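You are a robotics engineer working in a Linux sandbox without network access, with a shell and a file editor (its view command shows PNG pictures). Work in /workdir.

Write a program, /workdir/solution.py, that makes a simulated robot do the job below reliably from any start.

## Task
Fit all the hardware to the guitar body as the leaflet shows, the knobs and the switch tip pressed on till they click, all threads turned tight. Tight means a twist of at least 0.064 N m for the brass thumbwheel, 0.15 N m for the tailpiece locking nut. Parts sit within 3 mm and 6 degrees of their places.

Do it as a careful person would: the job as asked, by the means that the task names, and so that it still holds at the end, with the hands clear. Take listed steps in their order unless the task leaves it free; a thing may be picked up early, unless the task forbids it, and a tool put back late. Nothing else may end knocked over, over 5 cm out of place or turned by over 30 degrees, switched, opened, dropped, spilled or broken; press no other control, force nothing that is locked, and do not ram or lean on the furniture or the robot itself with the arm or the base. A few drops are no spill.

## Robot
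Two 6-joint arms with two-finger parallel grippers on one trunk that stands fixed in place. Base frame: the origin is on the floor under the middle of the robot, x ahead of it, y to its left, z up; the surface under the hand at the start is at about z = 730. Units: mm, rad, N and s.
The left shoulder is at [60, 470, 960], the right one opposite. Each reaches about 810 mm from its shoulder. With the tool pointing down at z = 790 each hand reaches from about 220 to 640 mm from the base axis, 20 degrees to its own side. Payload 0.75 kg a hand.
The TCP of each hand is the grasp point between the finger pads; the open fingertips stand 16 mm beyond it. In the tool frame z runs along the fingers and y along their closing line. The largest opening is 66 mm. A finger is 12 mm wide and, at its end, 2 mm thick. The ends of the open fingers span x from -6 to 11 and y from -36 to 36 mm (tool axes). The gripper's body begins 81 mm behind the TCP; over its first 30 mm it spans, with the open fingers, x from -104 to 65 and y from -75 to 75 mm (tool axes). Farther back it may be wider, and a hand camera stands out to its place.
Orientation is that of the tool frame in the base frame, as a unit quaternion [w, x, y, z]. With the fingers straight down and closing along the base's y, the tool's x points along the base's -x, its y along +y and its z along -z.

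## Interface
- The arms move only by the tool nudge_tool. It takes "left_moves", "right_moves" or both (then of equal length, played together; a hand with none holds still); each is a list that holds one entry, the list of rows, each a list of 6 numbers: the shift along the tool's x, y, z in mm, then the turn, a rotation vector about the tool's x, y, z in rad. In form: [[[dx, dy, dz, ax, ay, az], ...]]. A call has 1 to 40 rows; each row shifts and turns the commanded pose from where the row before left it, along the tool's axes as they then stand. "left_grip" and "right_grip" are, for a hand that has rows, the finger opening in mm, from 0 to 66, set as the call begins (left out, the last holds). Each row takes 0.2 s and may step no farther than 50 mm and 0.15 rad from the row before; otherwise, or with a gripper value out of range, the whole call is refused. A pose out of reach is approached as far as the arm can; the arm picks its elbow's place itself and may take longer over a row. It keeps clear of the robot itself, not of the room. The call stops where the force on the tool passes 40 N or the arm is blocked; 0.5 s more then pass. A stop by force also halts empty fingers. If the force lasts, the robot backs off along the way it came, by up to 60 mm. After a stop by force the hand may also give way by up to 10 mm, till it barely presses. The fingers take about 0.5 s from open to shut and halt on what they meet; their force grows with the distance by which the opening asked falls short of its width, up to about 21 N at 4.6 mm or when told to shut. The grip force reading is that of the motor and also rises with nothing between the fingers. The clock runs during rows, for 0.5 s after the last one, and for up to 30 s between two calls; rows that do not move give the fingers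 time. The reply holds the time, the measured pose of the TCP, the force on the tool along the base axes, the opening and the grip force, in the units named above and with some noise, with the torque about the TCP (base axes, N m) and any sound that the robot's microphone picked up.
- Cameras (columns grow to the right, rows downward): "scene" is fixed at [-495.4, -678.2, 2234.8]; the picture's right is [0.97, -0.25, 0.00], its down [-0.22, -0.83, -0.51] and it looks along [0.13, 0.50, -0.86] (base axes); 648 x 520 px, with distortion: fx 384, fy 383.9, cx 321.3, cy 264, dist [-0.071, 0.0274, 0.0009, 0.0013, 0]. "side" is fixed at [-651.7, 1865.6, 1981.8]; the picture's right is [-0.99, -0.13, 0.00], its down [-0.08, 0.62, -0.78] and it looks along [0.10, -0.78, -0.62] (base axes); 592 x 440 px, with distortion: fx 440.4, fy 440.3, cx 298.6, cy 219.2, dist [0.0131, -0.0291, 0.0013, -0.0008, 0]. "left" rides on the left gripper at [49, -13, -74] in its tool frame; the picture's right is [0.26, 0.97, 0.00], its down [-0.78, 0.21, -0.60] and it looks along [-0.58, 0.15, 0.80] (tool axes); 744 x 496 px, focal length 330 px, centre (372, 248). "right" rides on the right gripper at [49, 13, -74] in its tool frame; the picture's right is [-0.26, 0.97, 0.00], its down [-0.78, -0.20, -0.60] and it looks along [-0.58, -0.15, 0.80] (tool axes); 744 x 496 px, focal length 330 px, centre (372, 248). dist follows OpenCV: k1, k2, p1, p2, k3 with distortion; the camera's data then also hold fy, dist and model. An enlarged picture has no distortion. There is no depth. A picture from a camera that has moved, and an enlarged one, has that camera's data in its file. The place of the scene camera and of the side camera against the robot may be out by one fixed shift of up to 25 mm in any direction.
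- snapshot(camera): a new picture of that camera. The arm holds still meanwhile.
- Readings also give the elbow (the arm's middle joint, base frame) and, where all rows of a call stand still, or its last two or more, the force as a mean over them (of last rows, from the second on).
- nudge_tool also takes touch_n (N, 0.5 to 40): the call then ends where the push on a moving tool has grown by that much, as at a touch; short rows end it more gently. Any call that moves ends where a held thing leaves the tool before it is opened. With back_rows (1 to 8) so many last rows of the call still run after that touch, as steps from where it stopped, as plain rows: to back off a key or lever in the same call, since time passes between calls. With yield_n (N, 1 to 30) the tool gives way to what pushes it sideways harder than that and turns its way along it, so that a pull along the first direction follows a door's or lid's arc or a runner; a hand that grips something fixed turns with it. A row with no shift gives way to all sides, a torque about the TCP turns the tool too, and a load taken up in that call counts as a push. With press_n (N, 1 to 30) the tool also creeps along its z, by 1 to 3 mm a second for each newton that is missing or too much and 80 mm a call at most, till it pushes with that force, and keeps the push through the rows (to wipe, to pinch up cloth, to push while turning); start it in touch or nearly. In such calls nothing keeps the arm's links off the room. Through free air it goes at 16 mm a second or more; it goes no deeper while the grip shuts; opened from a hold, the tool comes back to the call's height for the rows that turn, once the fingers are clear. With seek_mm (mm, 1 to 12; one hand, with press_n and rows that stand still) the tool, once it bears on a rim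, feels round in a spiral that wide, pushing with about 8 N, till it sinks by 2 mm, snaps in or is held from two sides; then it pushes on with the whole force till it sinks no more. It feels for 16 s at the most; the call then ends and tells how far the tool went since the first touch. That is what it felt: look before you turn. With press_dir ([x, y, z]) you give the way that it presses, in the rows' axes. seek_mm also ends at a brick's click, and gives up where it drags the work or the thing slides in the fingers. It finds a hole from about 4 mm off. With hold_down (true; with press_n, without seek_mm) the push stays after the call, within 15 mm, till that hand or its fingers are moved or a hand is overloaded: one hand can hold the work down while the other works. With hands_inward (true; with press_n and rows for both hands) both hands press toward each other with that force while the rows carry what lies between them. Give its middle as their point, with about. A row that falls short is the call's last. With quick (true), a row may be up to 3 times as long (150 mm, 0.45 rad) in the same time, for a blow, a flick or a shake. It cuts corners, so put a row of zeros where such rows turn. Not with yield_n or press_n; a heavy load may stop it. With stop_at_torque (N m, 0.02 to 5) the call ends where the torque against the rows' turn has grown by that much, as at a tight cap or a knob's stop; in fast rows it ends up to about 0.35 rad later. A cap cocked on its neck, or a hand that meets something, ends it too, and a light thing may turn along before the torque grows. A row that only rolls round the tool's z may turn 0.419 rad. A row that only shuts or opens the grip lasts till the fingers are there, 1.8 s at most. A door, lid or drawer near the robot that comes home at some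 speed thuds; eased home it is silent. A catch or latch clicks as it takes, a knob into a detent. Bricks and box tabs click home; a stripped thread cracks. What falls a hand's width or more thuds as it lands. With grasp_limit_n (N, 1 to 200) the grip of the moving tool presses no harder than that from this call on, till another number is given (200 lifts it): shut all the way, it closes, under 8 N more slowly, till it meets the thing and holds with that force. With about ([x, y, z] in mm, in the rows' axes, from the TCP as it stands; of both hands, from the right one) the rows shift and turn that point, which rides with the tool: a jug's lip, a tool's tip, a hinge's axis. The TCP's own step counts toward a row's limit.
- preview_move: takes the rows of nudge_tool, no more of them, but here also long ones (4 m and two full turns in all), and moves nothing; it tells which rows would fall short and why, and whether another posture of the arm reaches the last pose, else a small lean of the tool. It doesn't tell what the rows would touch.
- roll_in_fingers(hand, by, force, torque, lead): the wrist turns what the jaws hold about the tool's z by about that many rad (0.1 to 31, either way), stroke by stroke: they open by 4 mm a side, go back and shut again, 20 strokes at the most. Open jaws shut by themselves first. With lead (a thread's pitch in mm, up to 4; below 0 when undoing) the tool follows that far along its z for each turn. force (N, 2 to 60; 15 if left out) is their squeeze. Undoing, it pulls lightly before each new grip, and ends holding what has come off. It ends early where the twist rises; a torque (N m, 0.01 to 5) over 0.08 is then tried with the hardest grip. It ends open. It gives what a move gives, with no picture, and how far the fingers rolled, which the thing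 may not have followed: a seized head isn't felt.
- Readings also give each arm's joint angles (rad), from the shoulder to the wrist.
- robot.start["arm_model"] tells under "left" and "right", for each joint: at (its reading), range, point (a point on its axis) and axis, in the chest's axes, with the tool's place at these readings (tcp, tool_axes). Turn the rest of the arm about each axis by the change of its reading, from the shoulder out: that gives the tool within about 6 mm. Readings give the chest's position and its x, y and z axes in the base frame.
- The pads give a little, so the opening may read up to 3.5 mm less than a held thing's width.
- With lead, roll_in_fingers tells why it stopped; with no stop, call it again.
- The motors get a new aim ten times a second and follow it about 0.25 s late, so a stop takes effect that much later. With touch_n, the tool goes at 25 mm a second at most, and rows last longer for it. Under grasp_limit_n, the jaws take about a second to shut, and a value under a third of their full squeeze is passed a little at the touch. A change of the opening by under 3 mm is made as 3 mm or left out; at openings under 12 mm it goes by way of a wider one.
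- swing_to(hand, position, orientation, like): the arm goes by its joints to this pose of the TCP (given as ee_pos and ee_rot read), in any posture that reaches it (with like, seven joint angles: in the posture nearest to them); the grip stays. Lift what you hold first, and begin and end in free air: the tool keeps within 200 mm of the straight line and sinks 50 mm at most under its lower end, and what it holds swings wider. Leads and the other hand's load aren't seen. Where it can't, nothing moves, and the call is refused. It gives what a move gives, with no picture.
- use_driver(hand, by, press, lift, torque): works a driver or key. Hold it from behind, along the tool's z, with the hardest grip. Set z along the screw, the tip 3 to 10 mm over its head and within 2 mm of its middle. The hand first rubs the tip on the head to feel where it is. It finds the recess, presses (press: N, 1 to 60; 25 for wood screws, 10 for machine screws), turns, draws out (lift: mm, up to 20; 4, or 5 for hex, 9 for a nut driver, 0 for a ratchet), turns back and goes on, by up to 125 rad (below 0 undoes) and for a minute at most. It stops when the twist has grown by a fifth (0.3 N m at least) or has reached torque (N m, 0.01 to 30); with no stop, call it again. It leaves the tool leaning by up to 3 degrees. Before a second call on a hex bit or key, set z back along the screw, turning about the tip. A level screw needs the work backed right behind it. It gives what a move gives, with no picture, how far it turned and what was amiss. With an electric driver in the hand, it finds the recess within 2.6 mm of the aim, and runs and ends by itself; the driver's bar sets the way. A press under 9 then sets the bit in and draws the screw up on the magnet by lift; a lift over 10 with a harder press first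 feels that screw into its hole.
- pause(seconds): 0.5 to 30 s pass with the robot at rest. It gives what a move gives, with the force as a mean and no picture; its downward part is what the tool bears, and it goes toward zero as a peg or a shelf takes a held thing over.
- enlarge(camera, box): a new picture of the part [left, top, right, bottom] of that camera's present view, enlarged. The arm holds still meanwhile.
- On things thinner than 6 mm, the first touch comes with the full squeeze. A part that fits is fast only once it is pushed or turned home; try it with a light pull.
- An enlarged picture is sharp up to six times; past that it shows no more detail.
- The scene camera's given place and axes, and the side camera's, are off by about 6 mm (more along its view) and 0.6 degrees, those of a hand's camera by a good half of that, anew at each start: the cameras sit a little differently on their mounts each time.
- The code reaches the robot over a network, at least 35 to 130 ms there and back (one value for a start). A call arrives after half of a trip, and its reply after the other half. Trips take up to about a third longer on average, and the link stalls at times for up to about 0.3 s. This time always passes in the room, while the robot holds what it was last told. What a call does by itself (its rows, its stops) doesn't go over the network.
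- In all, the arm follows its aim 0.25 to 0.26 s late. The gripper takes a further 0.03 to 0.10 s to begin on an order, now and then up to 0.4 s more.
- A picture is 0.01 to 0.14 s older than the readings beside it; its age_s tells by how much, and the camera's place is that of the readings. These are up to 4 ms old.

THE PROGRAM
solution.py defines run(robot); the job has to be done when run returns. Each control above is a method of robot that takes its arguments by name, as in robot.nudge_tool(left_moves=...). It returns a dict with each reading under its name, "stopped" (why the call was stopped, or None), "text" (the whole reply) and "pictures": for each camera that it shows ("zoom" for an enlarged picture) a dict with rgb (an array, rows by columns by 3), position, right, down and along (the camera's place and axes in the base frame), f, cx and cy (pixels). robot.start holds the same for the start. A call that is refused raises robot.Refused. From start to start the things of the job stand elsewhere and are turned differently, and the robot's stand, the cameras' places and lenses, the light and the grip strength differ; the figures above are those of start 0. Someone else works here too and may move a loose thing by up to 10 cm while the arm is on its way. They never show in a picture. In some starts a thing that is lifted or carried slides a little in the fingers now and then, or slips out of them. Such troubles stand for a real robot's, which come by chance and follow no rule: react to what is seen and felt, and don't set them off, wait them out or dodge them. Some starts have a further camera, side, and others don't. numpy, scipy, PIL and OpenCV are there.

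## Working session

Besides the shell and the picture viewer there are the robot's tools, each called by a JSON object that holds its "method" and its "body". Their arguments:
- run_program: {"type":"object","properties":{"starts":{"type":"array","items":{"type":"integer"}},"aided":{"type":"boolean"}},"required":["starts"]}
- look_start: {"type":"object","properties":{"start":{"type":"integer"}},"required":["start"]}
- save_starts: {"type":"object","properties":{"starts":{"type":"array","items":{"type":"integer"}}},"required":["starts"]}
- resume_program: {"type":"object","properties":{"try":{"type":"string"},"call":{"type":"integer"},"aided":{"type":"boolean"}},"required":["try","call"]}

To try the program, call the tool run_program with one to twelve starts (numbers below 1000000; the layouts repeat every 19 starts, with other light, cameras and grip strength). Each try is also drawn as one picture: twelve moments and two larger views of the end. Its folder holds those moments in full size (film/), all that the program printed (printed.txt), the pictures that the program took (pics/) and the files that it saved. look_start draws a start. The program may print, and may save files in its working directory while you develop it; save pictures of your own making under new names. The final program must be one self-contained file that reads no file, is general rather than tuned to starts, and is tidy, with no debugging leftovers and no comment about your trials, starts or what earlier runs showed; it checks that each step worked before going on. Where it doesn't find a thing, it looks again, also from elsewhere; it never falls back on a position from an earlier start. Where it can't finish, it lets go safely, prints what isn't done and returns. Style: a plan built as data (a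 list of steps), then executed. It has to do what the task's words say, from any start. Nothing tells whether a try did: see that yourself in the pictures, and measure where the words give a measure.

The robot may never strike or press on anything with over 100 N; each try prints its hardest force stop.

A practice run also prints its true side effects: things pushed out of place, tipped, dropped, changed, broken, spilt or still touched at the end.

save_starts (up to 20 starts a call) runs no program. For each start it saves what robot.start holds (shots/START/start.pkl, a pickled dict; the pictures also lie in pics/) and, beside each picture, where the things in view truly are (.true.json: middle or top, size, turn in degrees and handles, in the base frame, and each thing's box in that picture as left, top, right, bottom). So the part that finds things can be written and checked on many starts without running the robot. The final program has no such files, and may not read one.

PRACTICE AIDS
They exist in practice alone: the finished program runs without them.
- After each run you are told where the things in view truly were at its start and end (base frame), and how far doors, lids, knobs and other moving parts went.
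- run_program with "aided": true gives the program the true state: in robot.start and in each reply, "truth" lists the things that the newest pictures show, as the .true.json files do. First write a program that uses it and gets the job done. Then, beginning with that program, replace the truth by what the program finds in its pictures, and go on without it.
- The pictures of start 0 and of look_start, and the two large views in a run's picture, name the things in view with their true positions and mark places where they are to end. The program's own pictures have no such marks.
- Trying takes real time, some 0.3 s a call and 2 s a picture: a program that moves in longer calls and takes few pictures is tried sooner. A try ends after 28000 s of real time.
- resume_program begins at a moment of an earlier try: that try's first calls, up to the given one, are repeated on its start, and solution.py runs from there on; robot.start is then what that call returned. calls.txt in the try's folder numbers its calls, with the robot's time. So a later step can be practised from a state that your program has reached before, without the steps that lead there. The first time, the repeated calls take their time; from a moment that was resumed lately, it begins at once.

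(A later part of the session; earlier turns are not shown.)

View /workdir/pics/mL0.png

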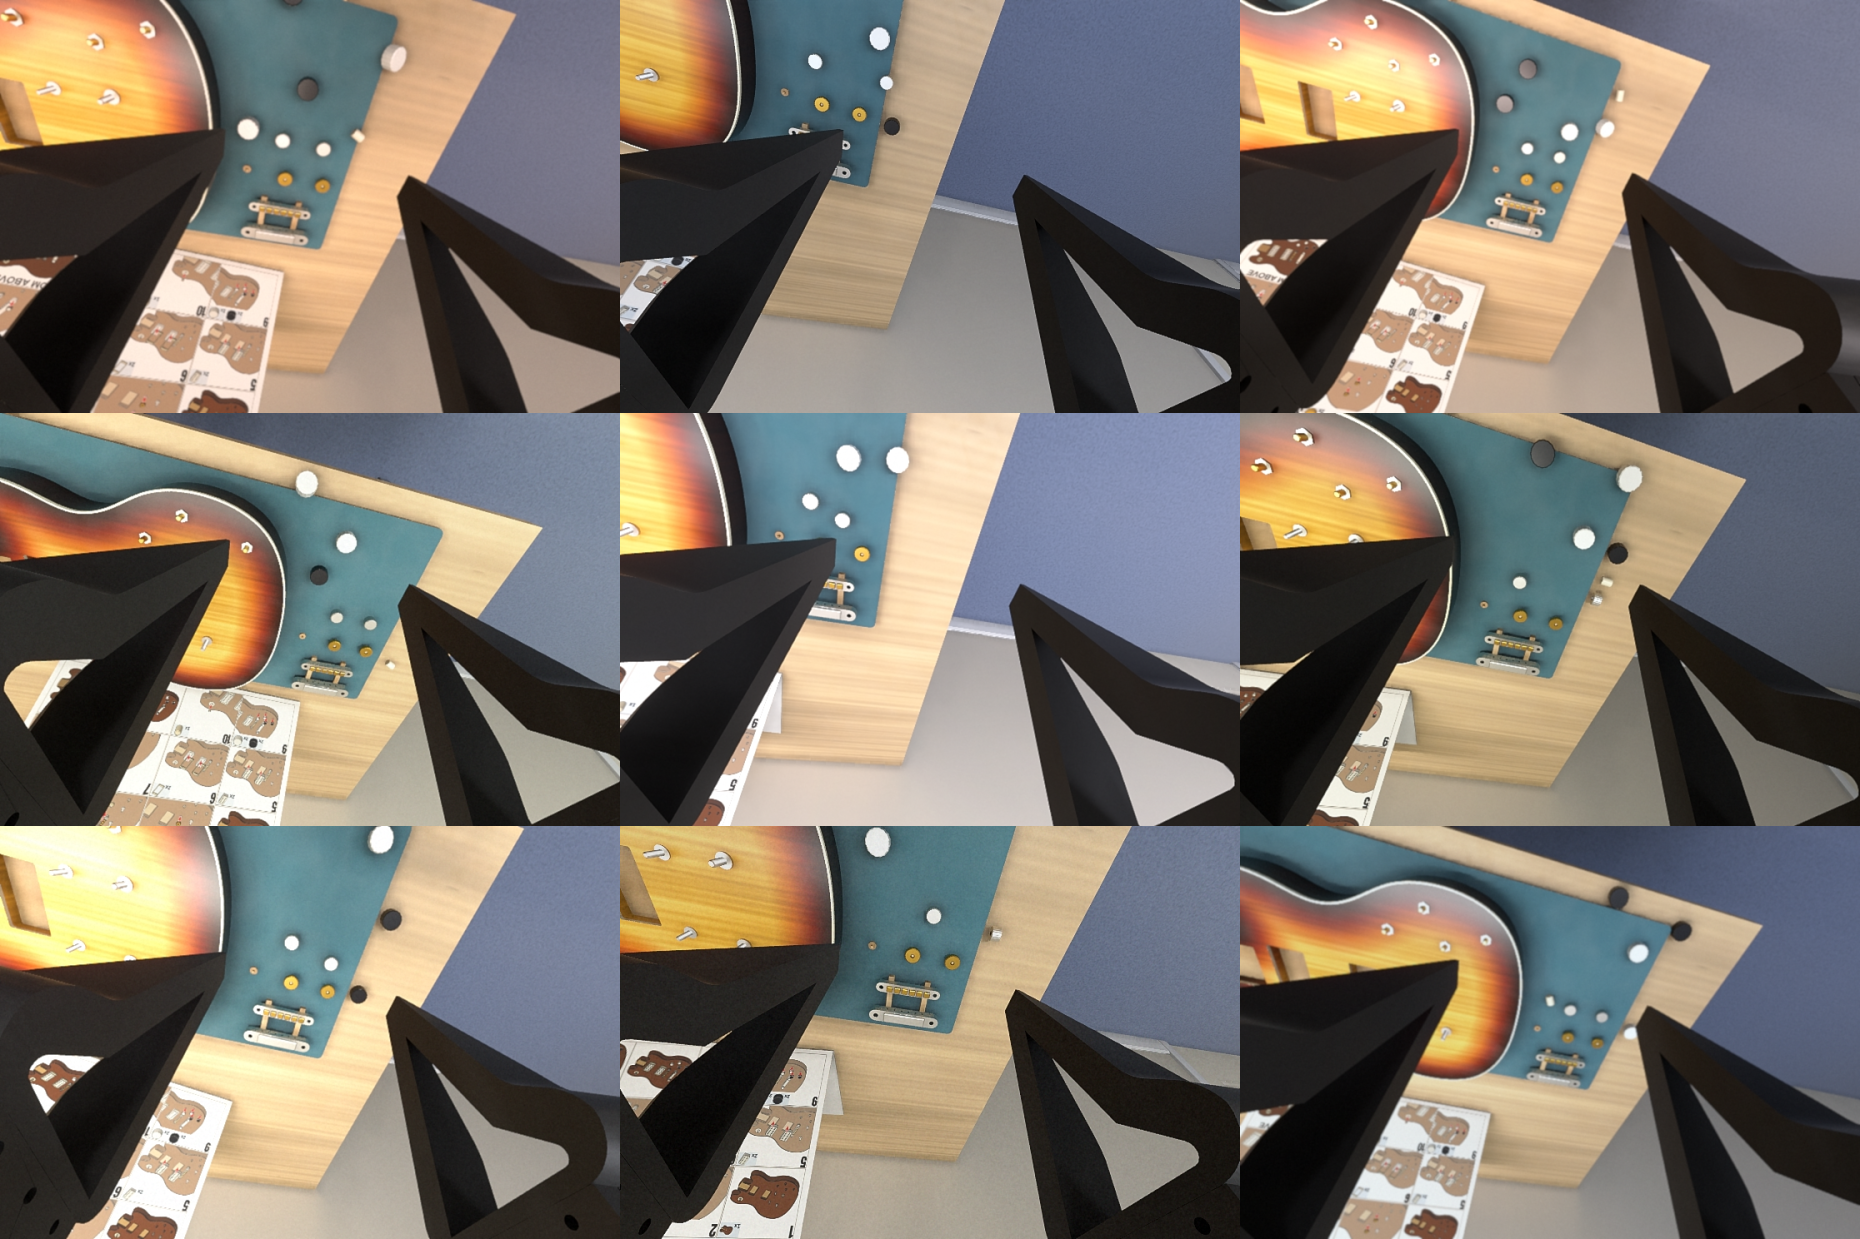

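View /workdir/pics/mR0.png

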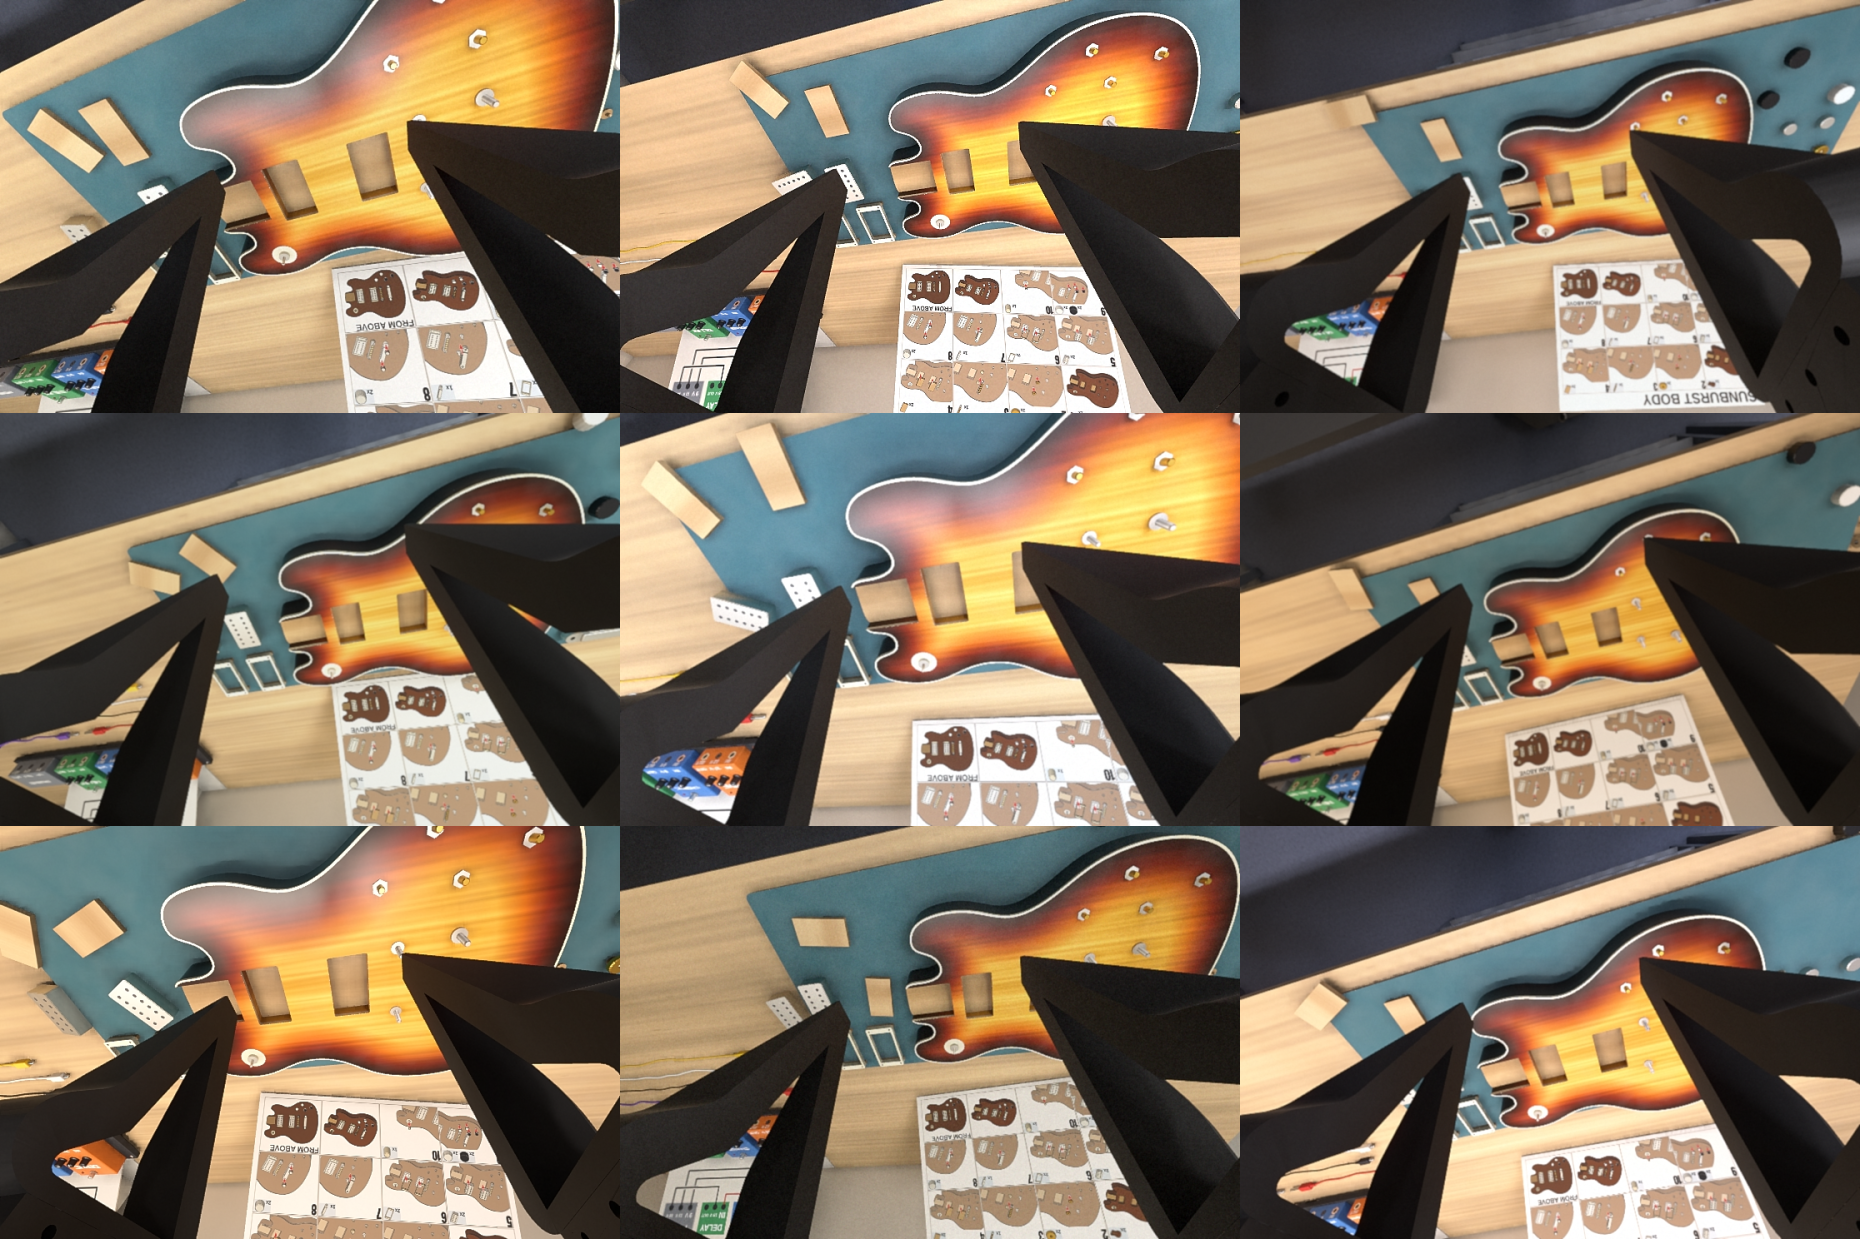

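```bash
cd /workdir; python3 -c "
import json,pickle
ab={'maple pickup shim':'shim','nickel pickup':'pu','pickup surround':'sur','six-saddle bridge':'br','tailpiece bar':'tail','brass thumbwheel':'tw','tailpiece locking nut':'nut','white volume knob':'wk','black tone knob':'bk','switch tip':'tip'}
for s in range(19):
    t=json.load(open(f'shots/{s}/pics/000_scene.true.json'))['things']
    st=pickle.load(open(f'shots/{s}/start.pkl','rb'))
    out=[]
    for k in t:
        n=ab.get(k['name'],k['name'])
        if n in('sur','tail','tw'): 
            continue
        out.append(f\"{n}{[int(c) for c in k['centre']]}{int(k['yaw'])}\"+(f\"/T{k['tilt']}\" if k['tilt'] else '')+(str(k['size']) if n not in ab.values() or n=='tip' else ''))
    if s>=8 or s in (3,4): print(s,' '.join(out).replace(', ',','))
"
```

```text
3 shim[419,-261,743]122 pu[540,-258,749]-90 shim[428,-351,743]-32 pu[540,-334,749]-90 br[632,290,752]0 nut[530,328,745]90 nut[530,276,745]90 wk[369,193,742]-102/T28 wk[420,255,746]-18 bk[472,234,746]132 tip[610,397,735]149/T90[11.0,11.0,15.0]
4 shim[301,-184,743]-90 pu[440,-208,749]-90 shim[308,-297,743]113 pu[444,-308,749]150 br[532,340,752]0 nut[444,363,745]44 nut[430,326,745]90 wk[366,418,746]95 wk[376,366,746]-66 bk[264,427,737]8 sunburst guitar body[449,50,771]-90[398.0,304.0,64.0] teal job board[444,50,740]-90[740.0,330.0,21.0]
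8 shim[439,-258,743]-90 pu[540,-258,749]-90 shim[386,-360,743]-157 pu[540,-334,749]-90 br[632,290,752]0 nut[530,328,745]90 nut[530,276,745]90 wk[420,337,746]-123 wk[552,390,737]141 bk[382,384,737]-20 bk[365,287,737]-70
9 shim[413,-264,743]-5 pu[540,-258,749]-90 shim[409,-362,743]-180 pu[540,-334,749]-90 br[632,290,752]0 nut[539,361,745]130 nut[530,276,745]90 wk[424,390,737]47 wk[361,372,737]-128 bk[362,176,737]36 bk[362,73,737]154
10 shim[339,-208,743]-90 pu[440,-208,749]-90 shim[307,-315,743]167 pu[445,-354,740]110 br[532,340,752]0 nut[426,429,740]158/T37 nut[430,326,745]90 wk[345,435,737]-161 wk[265,167,737]-151 bk[280,295,746]138 bk[267,439,737]-175
11 shim[371,-271,743]-177 pu[440,-258,749]-90 shim[328,-366,743]129 pu[454,-358,749]-76 br[532,290,752]0 nut[439,349,745]-61 nut[430,276,745]90 wk[350,232,746]-168 wk[315,342,746]180 bk[269,97,742]-173/T27 bk[406,235,746]-92
12 shim[327,-267,743]-127 pu[440,-258,749]-90 shim[296,-384,740]-69/T12 pu[435,-373,748]-112/T18 br[532,290,752]0 nut[434,352,745]27 nut[432,306,745]87 wk[402,256,746]-58 wk[269,247,742]17/T28 bk[282,320,746]-136 bk[334,239,746]34
13 shim[389,-158,743]-90 pu[490,-158,749]-90 shim[341,-241,743]149 pu[487,-277,747]83/T20 br[582,390,752]0 nut[480,428,745]90 wk[376,357,746]-47 wk[311,394,737]24 bk[312,289,737]37 bk[371,435,746]-112 tip[428,401,744]-115/T90[11.0,11.0,15.0]
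14 shim[339,-208,743]-90 pu[440,-208,749]-90 shim[313,-314,743]31 pu[440,-284,749]-90 br[532,340,752]0 nut[417,348,745]-101 nut[455,437,739]6/T90 wk[361,282,746]-167 wk[388,407,746]69 bk[305,320,746]74 bk[413,305,746]55
15 shim[353,-241,743]75 pu[440,-258,749]-90 shim[347,-378,742]-158/T11 pu[440,-334,749]-90 br[532,290,752]0 nut[430,328,745]90 nut[430,276,745]90 wk[344,315,746]155 wk[393,390,737]74 bk[400,230,746]33 bk[338,390,737]170
16 shim[353,-198,743]-172 pu[490,-208,749]-90 shim[362,-285,743]-107 pu[490,-284,749]-90 br[582,340,752]0 nut[480,378,745]90 nut[499,324,745]96 wk[436,435,737]20 wk[322,303,742]-167/T35 bk[335,389,746]-11 bk[429,310,746]-51
17 shim[439,-158,743]-90 pu[540,-158,749]-90 shim[392,-285,740]-52/T10 pu[562,-304,740]66 br[632,390,752]0 nut[530,428,745]90 nut[546,367,745]175 wk[476,365,746]-14 wk[365,330,737]-77 bk[423,351,746]156 bk[370,422,742]176/T30
18 shim[294,-214,743]-114 pu[440,-208,749]-90 shim[301,-336,740]157/T10 pu[441,-341,745]100/T12 br[532,340,752]0 nut[430,378,745]90 nut[471,439,739]-176/T90 wk[264,220,737]-79 bk[262,355,737]167 bk[402,438,737]-69 tip[353,403,744]-154/T90[11.0,11.0,15.0]
```

```bash
cd /workdir; cat > solution.py <<'EOF'
import numpy as np, pickle
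from scipy.spatial.transform import Rotation as Rot

def q2R(q): return Rot.from_quat([q[1],q[2],q[3],q[0]]).as_matrix()
DOWN=np.array([[-1,0,0],[0,1,0],[0,0,-1.]])
def rz(a): return Rot.from_rotvec([0,0,a]).as_matrix()
def ry(a): return Rot.from_rotvec([0,a,0]).as_matrix()
def rows_to(p0,R0,p1,R1,step=40,astep=0.14):
    rv=Rot.from_matrix(R0.T@R1).as_rotvec()
    n=int(max(1,np.ceil(np.linalg.norm(p1-p0)/step),np.ceil(np.linalg.norm(rv)/astep)))
    rows=[];R=R0
    for i in range(n):
        rows.append([float(x) for x in list(R.T@(p1-p0)/n)+list(rv/n)])
        R=R@Rot.from_rotvec(rv/n).as_matrix()
    return rows
def run(robot):
    s=robot.start
    print({k:v for k,v in s.items() if k not in('pictures','arm_model','text')})
    p=np.array(s['right_ee_pos']);R=q2R(s['right_ee_rot'])
    p1=np.array([520,-50,960.]);R1=ry(-0.55)@DOWN
    r=robot.nudge_tool(right_moves=[rows_to(p,R,p1,R1)])
    print(r['text']); print(r.keys()); print(r['pictures'].keys())
    r=robot.snapshot(camera='right')
    print(r['text']); print(r.keys())
    r=robot.enlarge(camera='right',box=[186,0,558,248])
    print(r['text']); print({k:v for k,v in r['pictures']['zoom'].items() if k!='rgb'}, r['pictures']['zoom']['rgb'].shape)
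    r=robot.enlarge(camera='scene',box=[490,160,620,290])
    r=robot.enlarge(camera='scene',box=[390,180,590,380])
    print({k:v for k,v in r['pictures']['zoom'].items() if k!='rgb'}, r['pictures']['zoom']['rgb'].shape)
    print(r.get('truth'))
EOF
```

```text
(no output)
```

{"method": "run_program", "body": {"starts": [0], "aided": true}}

```text
start 0: the program ran to its end; ended at 2 s after 5 calls; force stops 0; side effects: none; picture: runs/003_start0/film.png
truly, at the start (base frame, mm): maple pickup shim middle [339.0, -308.0, 743.0], turned -90.0 degrees; nickel pickup middle [440.0, -308.0, 749.0], turned -90.0 degrees; pickup surround middle [550.0, -308.0, 750.0], turned -90.0 degrees; maple pickup shim middle [329.0, -369.0, 743.0], turned -70.0 degrees; nickel pickup middle [458.0, -469.0, 740.0], turned -104.0 degrees; pickup surround middle [550.0, -384.0, 750.0], turned -90.0 degrees; six-saddle bridge middle [532.0, 240.0, 752.0], turned 0.0 degrees; tailpiece bar middle [578.0, 240.0, 754.0], turned 0.0 degrees; brass thumbwheel middle [482.0, 290.0, 749.0], turned 90.0 degrees; tailpiece locking nut middle [430.0, 278.0, 745.0], turned 90.0 degrees; brass thumbwheel middle [482.0, 238.0, 749.0], turned 90.0 degrees; tailpiece locking nut middle [430.0, 226.0, 745.0], turned 90.0 degrees; white volume knob middle [315.0, 327.0, 743.0], turned -38.0 degrees; white volume knob middle [424.0, 183.0, 746.0], turned 122.0 degrees; black tone knob middle [365.0, 243.0, 746.0], turned 148.0 degrees; black tone knob middle [283.0, 210.0, 746.0], turned -105.0 degrees
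truly, at the end (base frame, mm): maple pickup shim middle [339.0, -308.0, 743.0], turned -90.0 degrees; nickel pickup middle [440.0, -308.0, 749.0], turned -90.0 degrees; pickup surround middle [550.0, -308.0, 750.0], turned -90.0 degrees; maple pickup shim middle [329.0, -369.0, 743.0], turned -70.0 degrees; nickel pickup middle [458.0, -469.0, 740.0], turned -104.0 degrees; pickup surround middle [550.0, -384.0, 750.0], turned -90.0 degrees; six-saddle bridge middle [532.0, 240.0, 752.0], turned 0.0 degrees; tailpiece bar middle [578.0, 240.0, 754.0], turned 0.0 degrees; brass thumbwheel middle [482.0, 290.0, 749.0], turned 90.0 degrees; tailpiece locking nut middle [430.0, 278.0, 745.0], turned 90.0 degrees; brass thumbwheel middle [482.0, 238.0, 749.0], turned 90.0 degrees; tailpiece locking nut middle [430.0, 226.0, 745.0], turned 90.0 degrees; white volume knob middle [315.0, 327.0, 743.0], turned -38.0 degrees; white volume knob middle [424.0, 183.0, 746.0], turned 122.0 degrees; black tone knob middle [365.0, 243.0, 746.0], turned 148.0 degrees; black tone knob middle [283.0, 210.0, 746.0], turned -105.0 degrees
   ]), 'down': array([-0.2171, -0.8296, -0.5144]), 'along': array([ 0.1302,  0.4976, -0.8576]), 'f': 967.2, 'cx': -111.5, 'cy': 218.5, 'age_s': 0.108} (520, 648, 3)
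[{'name': 'maple pickup shim', 'centre': [339.0, -308.0, 743.0], 'size': [37.0, 69.0, 8.0], 'yaw': -90.0, 'tilt': 0, 'foot_top_z': [739.0, 747.0]}, {'name': 'nickel pickup', 'centre': [440.0, -308.0, 749.0], 'size': [38.0, 70.0, 20.0], 'yaw': -90.0, 'tilt': 0, 'foot_top_z': [739.0, 759.0]}, {'name': 'pickup surround', 'centre': [550.0, -308.0, 750.0], 'size': [46.0, 90.0, 8.0], 'yaw': -90.0, 'tilt': 0, 'foot_top_z': [746.0, 754.0]}, {'name': 'maple pickup shim', 'centre': [329.0, -369.0, 743.0], 'size': [37.0, 69.0, 8.0], 'yaw': -70.0, 'tilt': 0, 'foot_top_z': [739.0, 747.0]}, {'name': 'nickel pickup', 'centre': [458.0, -469.0, 740.0], 'size': [38.0, 70.0, 20.0], 'yaw': -104.0, 'tilt': 0, 'foot_top_z': [730.0, 750.0]}, {'name': 'pickup surround', 'centre': [550.0, -384.0, 750.0], 'size': [46.0, 90.0, 8.0], 'yaw': -90.0, 'tilt': 0, 'foot_top_z': [746.0, 754.0]}, {'name': 'six-saddle bridge', 'centre': [532.0, 240.0, 752.0], 'size': [14.0, 88.0, 13.0], 'yaw': 0.0, 'tilt': 0, 'foot_top_z': [746.0, 759.0]}, {'name': 'tailpiece bar', 'centre': [578.0, 240.0, 754.0], 'size': [19.0, 101.0, 16.0], 'yaw': 0.0, 'tilt': 0, 'foot_top_z': [746.0, 762.0]}, {'name': 'brass thumbwheel', 'centre': [482.0, 290.0, 749.0], 'size': [20.0, 20.0, 6.0], 'yaw': 90.0, 'tilt': 0, 'foot_top_z': [746.0, 752.0]}, {'name': 'tailpiece locking nut', 'centre': [430.0, 278.0, 745.0], 'size': [18.0, 18.0, 12.0], 'yaw': 90.0, 'tilt': 0, 'foot_top_z': [739.0, 751.0]}, {'name': 'brass thumbwheel', 'centre': [482.0, 238.0, 749.0], 'size': [20.0, 20.0, 6.0], 'yaw': 90.0, 'tilt': 0, 'foot_top_z': [746.0, 752.0]}, {'name': 'tailpiece locking nut', 'centre': [430.0, 226.0, 745.0], 'size': [18.0, 18.0, 12.0], 'yaw': 90.0, 'tilt': 0, 'foot_top_z': [739.0, 751.0]}, {'name': 'white volume knob', 'centre': [315.0, 327.0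, 743.0], 'size': [24.0, 24.0, 14.0], 'yaw': -38.0, 'tilt': 37, 'foot_top_z': [727.0, 758.0]}, {'name': 'white volume knob', 'centre': [424.0, 183.0, 746.0], 'size': [24.0, 24.0, 14.0], 'yaw': 122.0, 'tilt': 0, 'foot_top_z': [739.0, 753.0]}, {'name': 'black tone knob', 'centre': [365.0, 243.0, 746.0], 'size': [24.0, 24.0, 14.0], 'yaw': 148.0, 'tilt': 0, 'foot_top_z': [739.0, 753.0]}, {'name': 'black tone knob', 'centre': [283.0, 210.0, 746.0], 'size': [24.0, 24.0, 14.0], 'yaw': -105.0, 'tilt': 0, 'foot_top_z': [739.0, 753.0]}]
```

```bash
cd /workdir; ls -R runs/003_start0; cat runs/003_start0/calls.txt; head -c 5000 runs/003_start0/printed.txt | cut -c1-700 | tail -n +2 | head -90
```

```text
runs/003_start0:
calls.txt
film
film.png
pics
printed.txt
solution.py

runs/003_start0/film:
00_0s.png
01_0s.png
02_0s.png
03_0s.png
04_0s.png
05_0s.png
06_2s.png
07_2s.png
08_2s.png
09_2s.png
10_2s.png
11_2s.png

runs/003_start0/pics:
000_left.json
000_left.png
000_right.json
000_right.png
000_scene.json
000_scene.png
000_side.json
000_side.png
002_right.json
002_right.png
003_zoom.json
003_zoom.png
004_zoom.json
004_zoom.png
005_zoom.json
005_zoom.png
1 1.8 s nudge_tool
2 1.9 s snapshot
3 2.0 s enlarge
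4 2.2 s enlarge
5 2.3 s enlarge
t: 1.8
left_ee_pos: [346.0, 235.1, 1001.3]
left_ee_rot: [-0.008, 0.0, 1.0, 0.007]
left_contact_force: [-1.8, 1.0, -0.4]
left_wrist_torque: [-0.06, -0.06, -0.02]
left_gripper_width: 65.9
left_gripper_force: 0.1
left_joint angles: [0.688, 0.065, 0.0, 1.688, 0.0, 1.408, 0.686]
left_elbow: [120.9, 419.9, 1255.1]
right_ee_pos: [516.4, -49.0, 959.3]
right_ee_rot: [0.268, -0.004, 0.963, -0.001]
right_contact_force: [-9.3, -9.4, -1.4]
right_wrist_torque: [-0.09, 0.19, 0.03]
right_gripper_width: 65.9
right_gripper_force: 0.0
right_joint angles: [0.873, 0.759, 0.0, 0.833, -0.436, 1.215, 0.949]
right_elbow: [221.1, -278.8, 1136.1]
right joints allow a turn about the tool's z of: [2.094, -4.014]
chest position: [-0.0, -0.1, 960.1]
chest axes: [[1.0, 0.0, 0.0], [0.0, 1.0, 0.0], [0.0, 0.0, 1.0]]
dict_keys(['stopped', 'text', 't', 'left_ee_pos', 'left_ee_rot', 'left_contact_force', 'left_wrist_torque', 'left_gripper_width', 'left_gripper_force', 'left_joint angles', 'left_elbow', 'right_ee_pos', 'right_ee_rot', 'right_contact_force', 'right_wrist_torque', 'right_gripper_width', 'right_gripper_force', 'right_joint angles', 'right_elbow', "right joints allow a turn about the tool's z of", 'chest position', 'chest axes', 'truth', 'pictures'])
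dict_keys([])
taken
dict_keys(['stopped', 'text', 'taken', 'truth', 'pictures'])
2.00 times; it has an f, cx and cy of its own
{'position': array([436.9, -36.2, 997.3]), 'right': array([0.2123, 0.9688, 0.1279]), 'down': array([ 0.3584, -0.199 ,  0.9121]), 'along': array([ 0.909 , -0.1478, -0.3895]), 'f': 661.0, 'cx': 372.0, 'cy': 496.0, 'age_s': 0.101} (496, 744, 3)
{'position': array([-495.4, -678.2, 2234.8]), 'right': array([ 0.9674, -0.2532,  0.    ]), 'down': array([-0.2171, -0.8296, -0.5144]), 'along': array([ 0.1302,  0.4976, -0.8576]), 'f': 967.2, 'cx': -111.5, 'cy': 218.5, 'age_s': 0.108} (520, 648,
```

View /workdir/runs/003_start0/film.png

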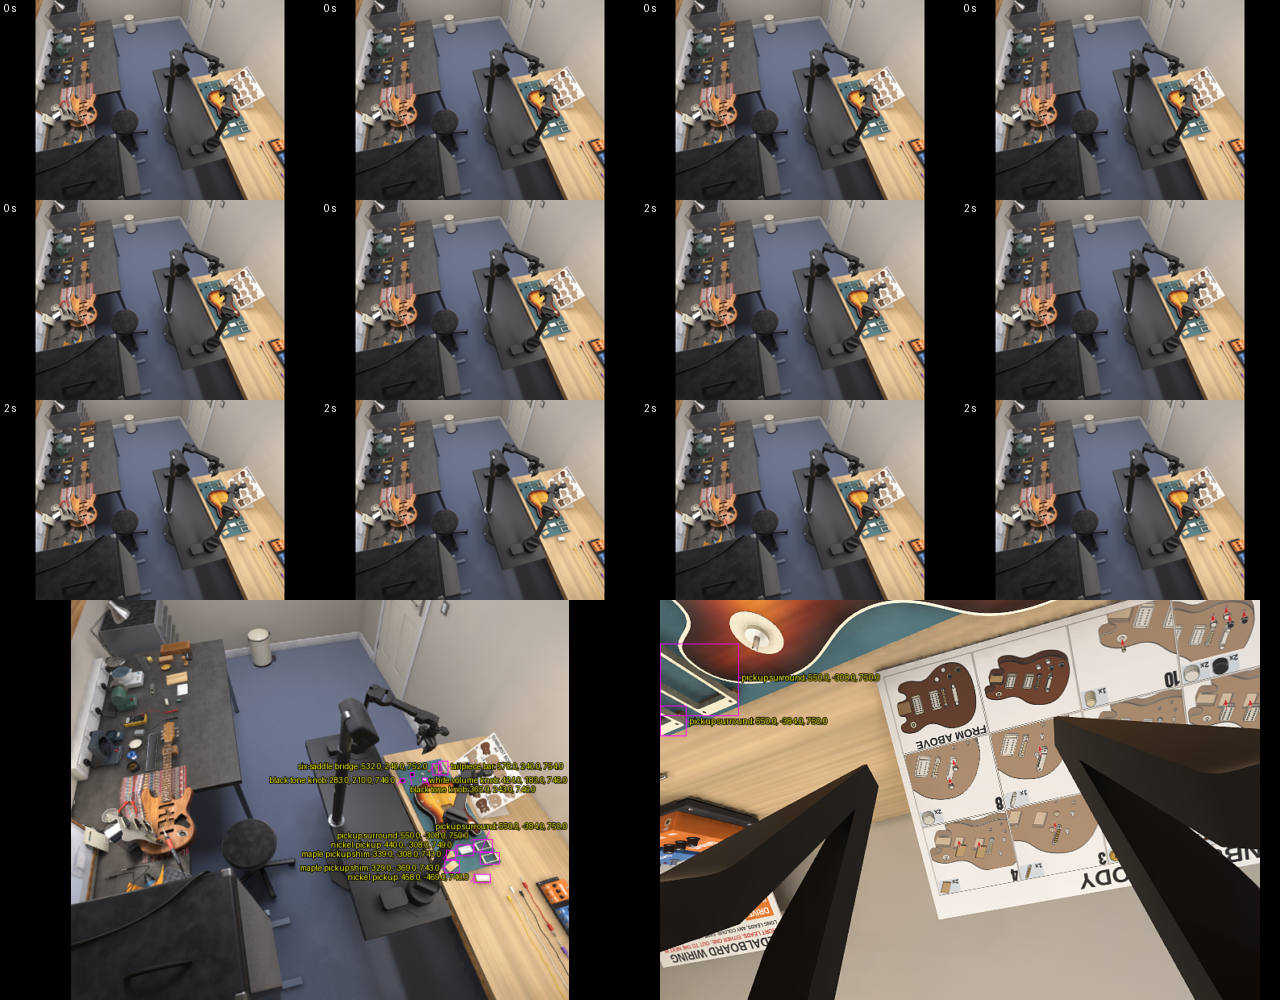

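```bash
cd /workdir; python3 - <<'EOF'
s=open('solution.py').read()
s=s[:s.index('def run(robot)')]+'''def run(robot):
    s=robot.start
    p=np.array(s['right_ee_pos']);R=q2R(s['right_ee_rot'])
    p1=np.array([520,40,1010.]);R1=ry(-0.85)@DOWN
    r=robot.nudge_tool(right_moves=[rows_to(p,R,p1,R1)])
    r=robot.snapshot(camera='right')
    for y in (0,100):
      for x in (180,300,420):
        r=robot.enlarge(camera='right',box=[x,y,x+186,y+124])
'''
open('solution.py','w').write(s)
EOF
```

```text
(no output)
```

{"method": "run_program", "body": {"starts": [0]}}

```text
start 0: the program ran to its end; ended at 3 s after 8 calls; force stops 0; side effects: none; picture: runs/004_start0/film.png
truly, at the start (base frame, mm): maple pickup shim middle [339.0, -308.0, 743.0], turned -90.0 degrees; nickel pickup middle [440.0, -308.0, 749.0], turned -90.0 degrees; pickup surround middle [550.0, -308.0, 750.0], turned -90.0 degrees; maple pickup shim middle [329.0, -369.0, 743.0], turned -70.0 degrees; nickel pickup middle [458.0, -469.0, 740.0], turned -104.0 degrees; pickup surround middle [550.0, -384.0, 750.0], turned -90.0 degrees; six-saddle bridge middle [532.0, 240.0, 752.0], turned 0.0 degrees; tailpiece bar middle [578.0, 240.0, 754.0], turned 0.0 degrees; brass thumbwheel middle [482.0, 290.0, 749.0], turned 90.0 degrees; tailpiece locking nut middle [430.0, 278.0, 745.0], turned 90.0 degrees; brass thumbwheel middle [482.0, 238.0, 749.0], turned 90.0 degrees; tailpiece locking nut middle [430.0, 226.0, 745.0], turned 90.0 degrees; white volume knob middle [315.0, 327.0, 743.0], turned -38.0 degrees; white volume knob middle [424.0, 183.0, 746.0], turned 122.0 degrees; black tone knob middle [365.0, 243.0, 746.0], turned 148.0 degrees; black tone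 knob middle [283.0, 210.0, 746.0], turned -105.0 degrees
truly, at the end (base frame, mm): maple pickup shim middle [339.0, -308.0, 743.0], turned -90.0 degrees; nickel pickup middle [440.0, -308.0, 749.0], turned -90.0 degrees; pickup surround middle [550.0, -308.0, 750.0], turned -90.0 degrees; maple pickup shim middle [329.0, -369.0, 743.0], turned -70.0 degrees; nickel pickup middle [458.0, -469.0, 740.0], turned -104.0 degrees; pickup surround middle [550.0, -384.0, 750.0], turned -90.0 degrees; six-saddle bridge middle [532.0, 240.0, 752.0], turned 0.0 degrees; tailpiece bar middle [578.0, 240.0, 754.0], turned 0.0 degrees; brass thumbwheel middle [482.0, 290.0, 749.0], turned 90.0 degrees; tailpiece locking nut middle [430.0, 278.0, 745.0], turned 90.0 degrees; brass thumbwheel middle [482.0, 238.0, 749.0], turned 90.0 degrees; tailpiece locking nut middle [430.0, 226.0, 745.0], turned 90.0 degrees; white volume knob middle [315.0, 327.0, 743.0], turned -38.0 degrees; white volume knob middle [424.0, 183.0, 746.0], turned 122.0 degrees; black tone knob middle [365.0, 243.0, 746.0], turned 148.0 degrees; black tone knob middle [283.0, 210.0, 746.0], turned -105.0 degrees
```

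View /workdir/runs/004_start0/pics/002_right.png

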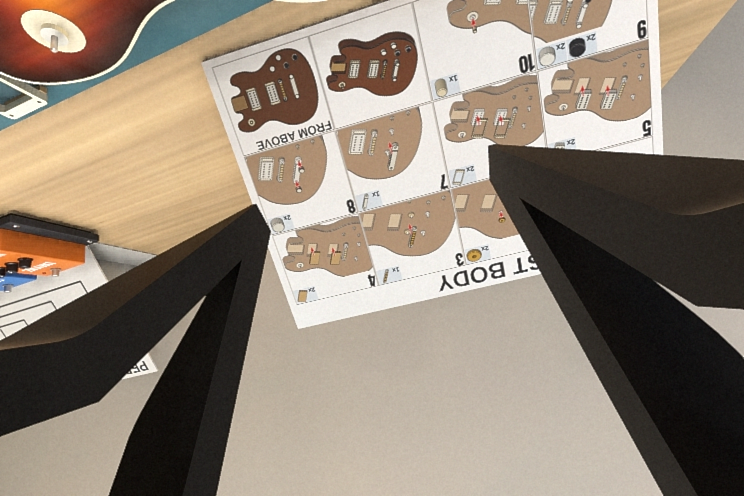

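```bash
cd /workdir; python3 - <<'EOF'
s=open('solution.py').read()
s=s[:s.index('def run(robot)')]+'''def run(robot):
    s=robot.start
    p=np.array(s['right_ee_pos']);R=q2R(s['right_ee_rot'])
    for p1,R1 in ((np.array([560,20,1020.]),ry(-1.15)@DOWN),(np.array([560,110,1020.]),rz(0.3)@ry(-1.15)@DOWN)):
      r=robot.nudge_tool(right_moves=[rows_to(p,R,p1,R1)])
      p,R=p1,R1
      r=robot.snapshot(camera='right')
      for y in (0,90):
        for x in (160,300,440):
          r=robot.enlarge(camera='right',box=[x,y,x+165,y+110])
'''
open('solution.py','w').write(s)
EOF
```

```text
(no output)
```

{"method": "run_program", "body": {"starts": [0]}}

```text
start 0: the program ran to its end; ended at 5 s after 16 calls; force stops 0; side effects: none; picture: runs/005_start0/film.png
truly, at the start (base frame, mm): maple pickup shim middle [339.0, -308.0, 743.0], turned -90.0 degrees; nickel pickup middle [440.0, -308.0, 749.0], turned -90.0 degrees; pickup surround middle [550.0, -308.0, 750.0], turned -90.0 degrees; maple pickup shim middle [329.0, -369.0, 743.0], turned -70.0 degrees; nickel pickup middle [458.0, -469.0, 740.0], turned -104.0 degrees; pickup surround middle [550.0, -384.0, 750.0], turned -90.0 degrees; six-saddle bridge middle [532.0, 240.0, 752.0], turned 0.0 degrees; tailpiece bar middle [578.0, 240.0, 754.0], turned 0.0 degrees; brass thumbwheel middle [482.0, 290.0, 749.0], turned 90.0 degrees; tailpiece locking nut middle [430.0, 278.0, 745.0], turned 90.0 degrees; brass thumbwheel middle [482.0, 238.0, 749.0], turned 90.0 degrees; tailpiece locking nut middle [430.0, 226.0, 745.0], turned 90.0 degrees; white volume knob middle [315.0, 327.0, 743.0], turned -38.0 degrees; white volume knob middle [424.0, 183.0, 746.0], turned 122.0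 degrees; black tone knob middle [365.0, 243.0, 746.0], turned 148.0 degrees; black tone knob middle [283.0, 210.0, 746.0], turned -105.0 degrees
truly, at the end (base frame, mm): maple pickup shim middle [339.0, -308.0, 743.0], turned -90.0 degrees; nickel pickup middle [440.0, -308.0, 749.0], turned -90.0 degrees; pickup surround middle [550.0, -308.0, 750.0], turned -90.0 degrees; maple pickup shim middle [329.0, -369.0, 743.0], turned -70.0 degrees; nickel pickup middle [458.0, -469.0, 740.0], turned -104.0 degrees; pickup surround middle [550.0, -384.0, 750.0], turned -90.0 degrees; six-saddle bridge middle [532.0, 240.0, 752.0], turned 0.0 degrees; tailpiece bar middle [578.0, 240.0, 754.0], turned 0.0 degrees; brass thumbwheel middle [482.0, 290.0, 749.0], turned 90.0 degrees; tailpiece locking nut middle [430.0, 278.0, 745.0], turned 90.0 degrees; brass thumbwheel middle [482.0, 238.0, 749.0], turned 90.0 degrees; tailpiece locking nut middle [430.0, 226.0, 745.0], turned 90.0 degrees; white volume knob middle [315.0, 327.0, 743.0], turned -38.0 degrees; white volume knob middle [424.0, 183.0, 746.0], turned 122.0 degrees; black tone knob middle [365.0, 243.0, 746.0], turned 148.0 degrees; black tone knob middle [283.0, 210.0, 746.0], turned -105.0 degrees
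```

```bash
cd /workdir; ls runs/005_start0/pics; python3 -c "
import cv2,numpy as np
a=cv2.imread('runs/005_start0/pics/002_right.png');b=cv2.imread('runs/005_start0/pics/010_right.png')
cv2.imwrite('pics/a.png',np.hstack([a[::-1,::-1],b[::-1,::-1]]))"
```

```text
000_left.json
000_left.png
000_right.json
000_right.png
000_scene.json
000_scene.png
000_side.json
000_side.png
002_right.json
002_right.png
003_zoom.json
003_zoom.png
004_zoom.json
004_zoom.png
005_zoom.json
005_zoom.png
006_zoom.json
006_zoom.png
007_zoom.json
007_zoom.png
008_zoom.json
008_zoom.png
010_right.json
010_right.png
011_zoom.json
011_zoom.png
012_zoom.json
012_zoom.png
013_zoom.json
013_zoom.png
014_zoom.json
014_zoom.png
015_zoom.json
015_zoom.png
016_zoom.json
016_zoom.png
```

View /workdir/pics/a.png

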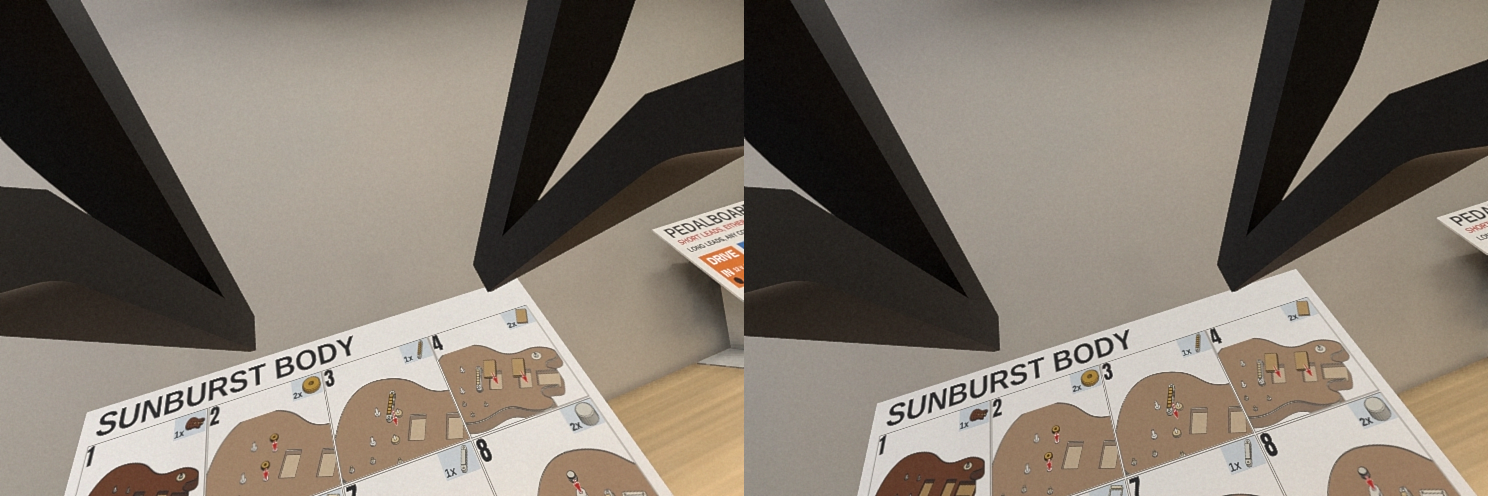

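```bash
cd /workdir; python3 -c "
import cv2,numpy as np,json
def mosaic(run,ids,sc=4.0):
    out=None
    for i in ids:
        im=cv2.imread(f'runs/{run}/pics/{i:03d}_zoom.png');c=json.load(open(f'runs/{run}/pics/{i:03d}_zoom.json'))
        k=330.5*sc/c['f']
        M=np.array([[k,0,372*sc-c['cx']*k],[0,k,248*sc-c['cy']*k]])
        w=cv2.warpAffine(im,M,(int(744*sc),int(496*sc)));m=cv2.warpAffine(np.ones(im.shape[:2],np.uint8),M,(int(744*sc),int(496*sc)),flags=0)
        if out is None: out=w
        else: out[m>0]=w[m>0]
    return out
a=mosaic('005_start0',range(3,9))[0:800,640:2420][::-1,::-1]
cv2.imwrite('pics/a.png',a[130:])
a=mosaic('004_start0',range(3,9))[0:900,720:2430][::-1,::-1]
cv2.imwrite('pics/b.png',a)
"
```

```text
(no output)
```

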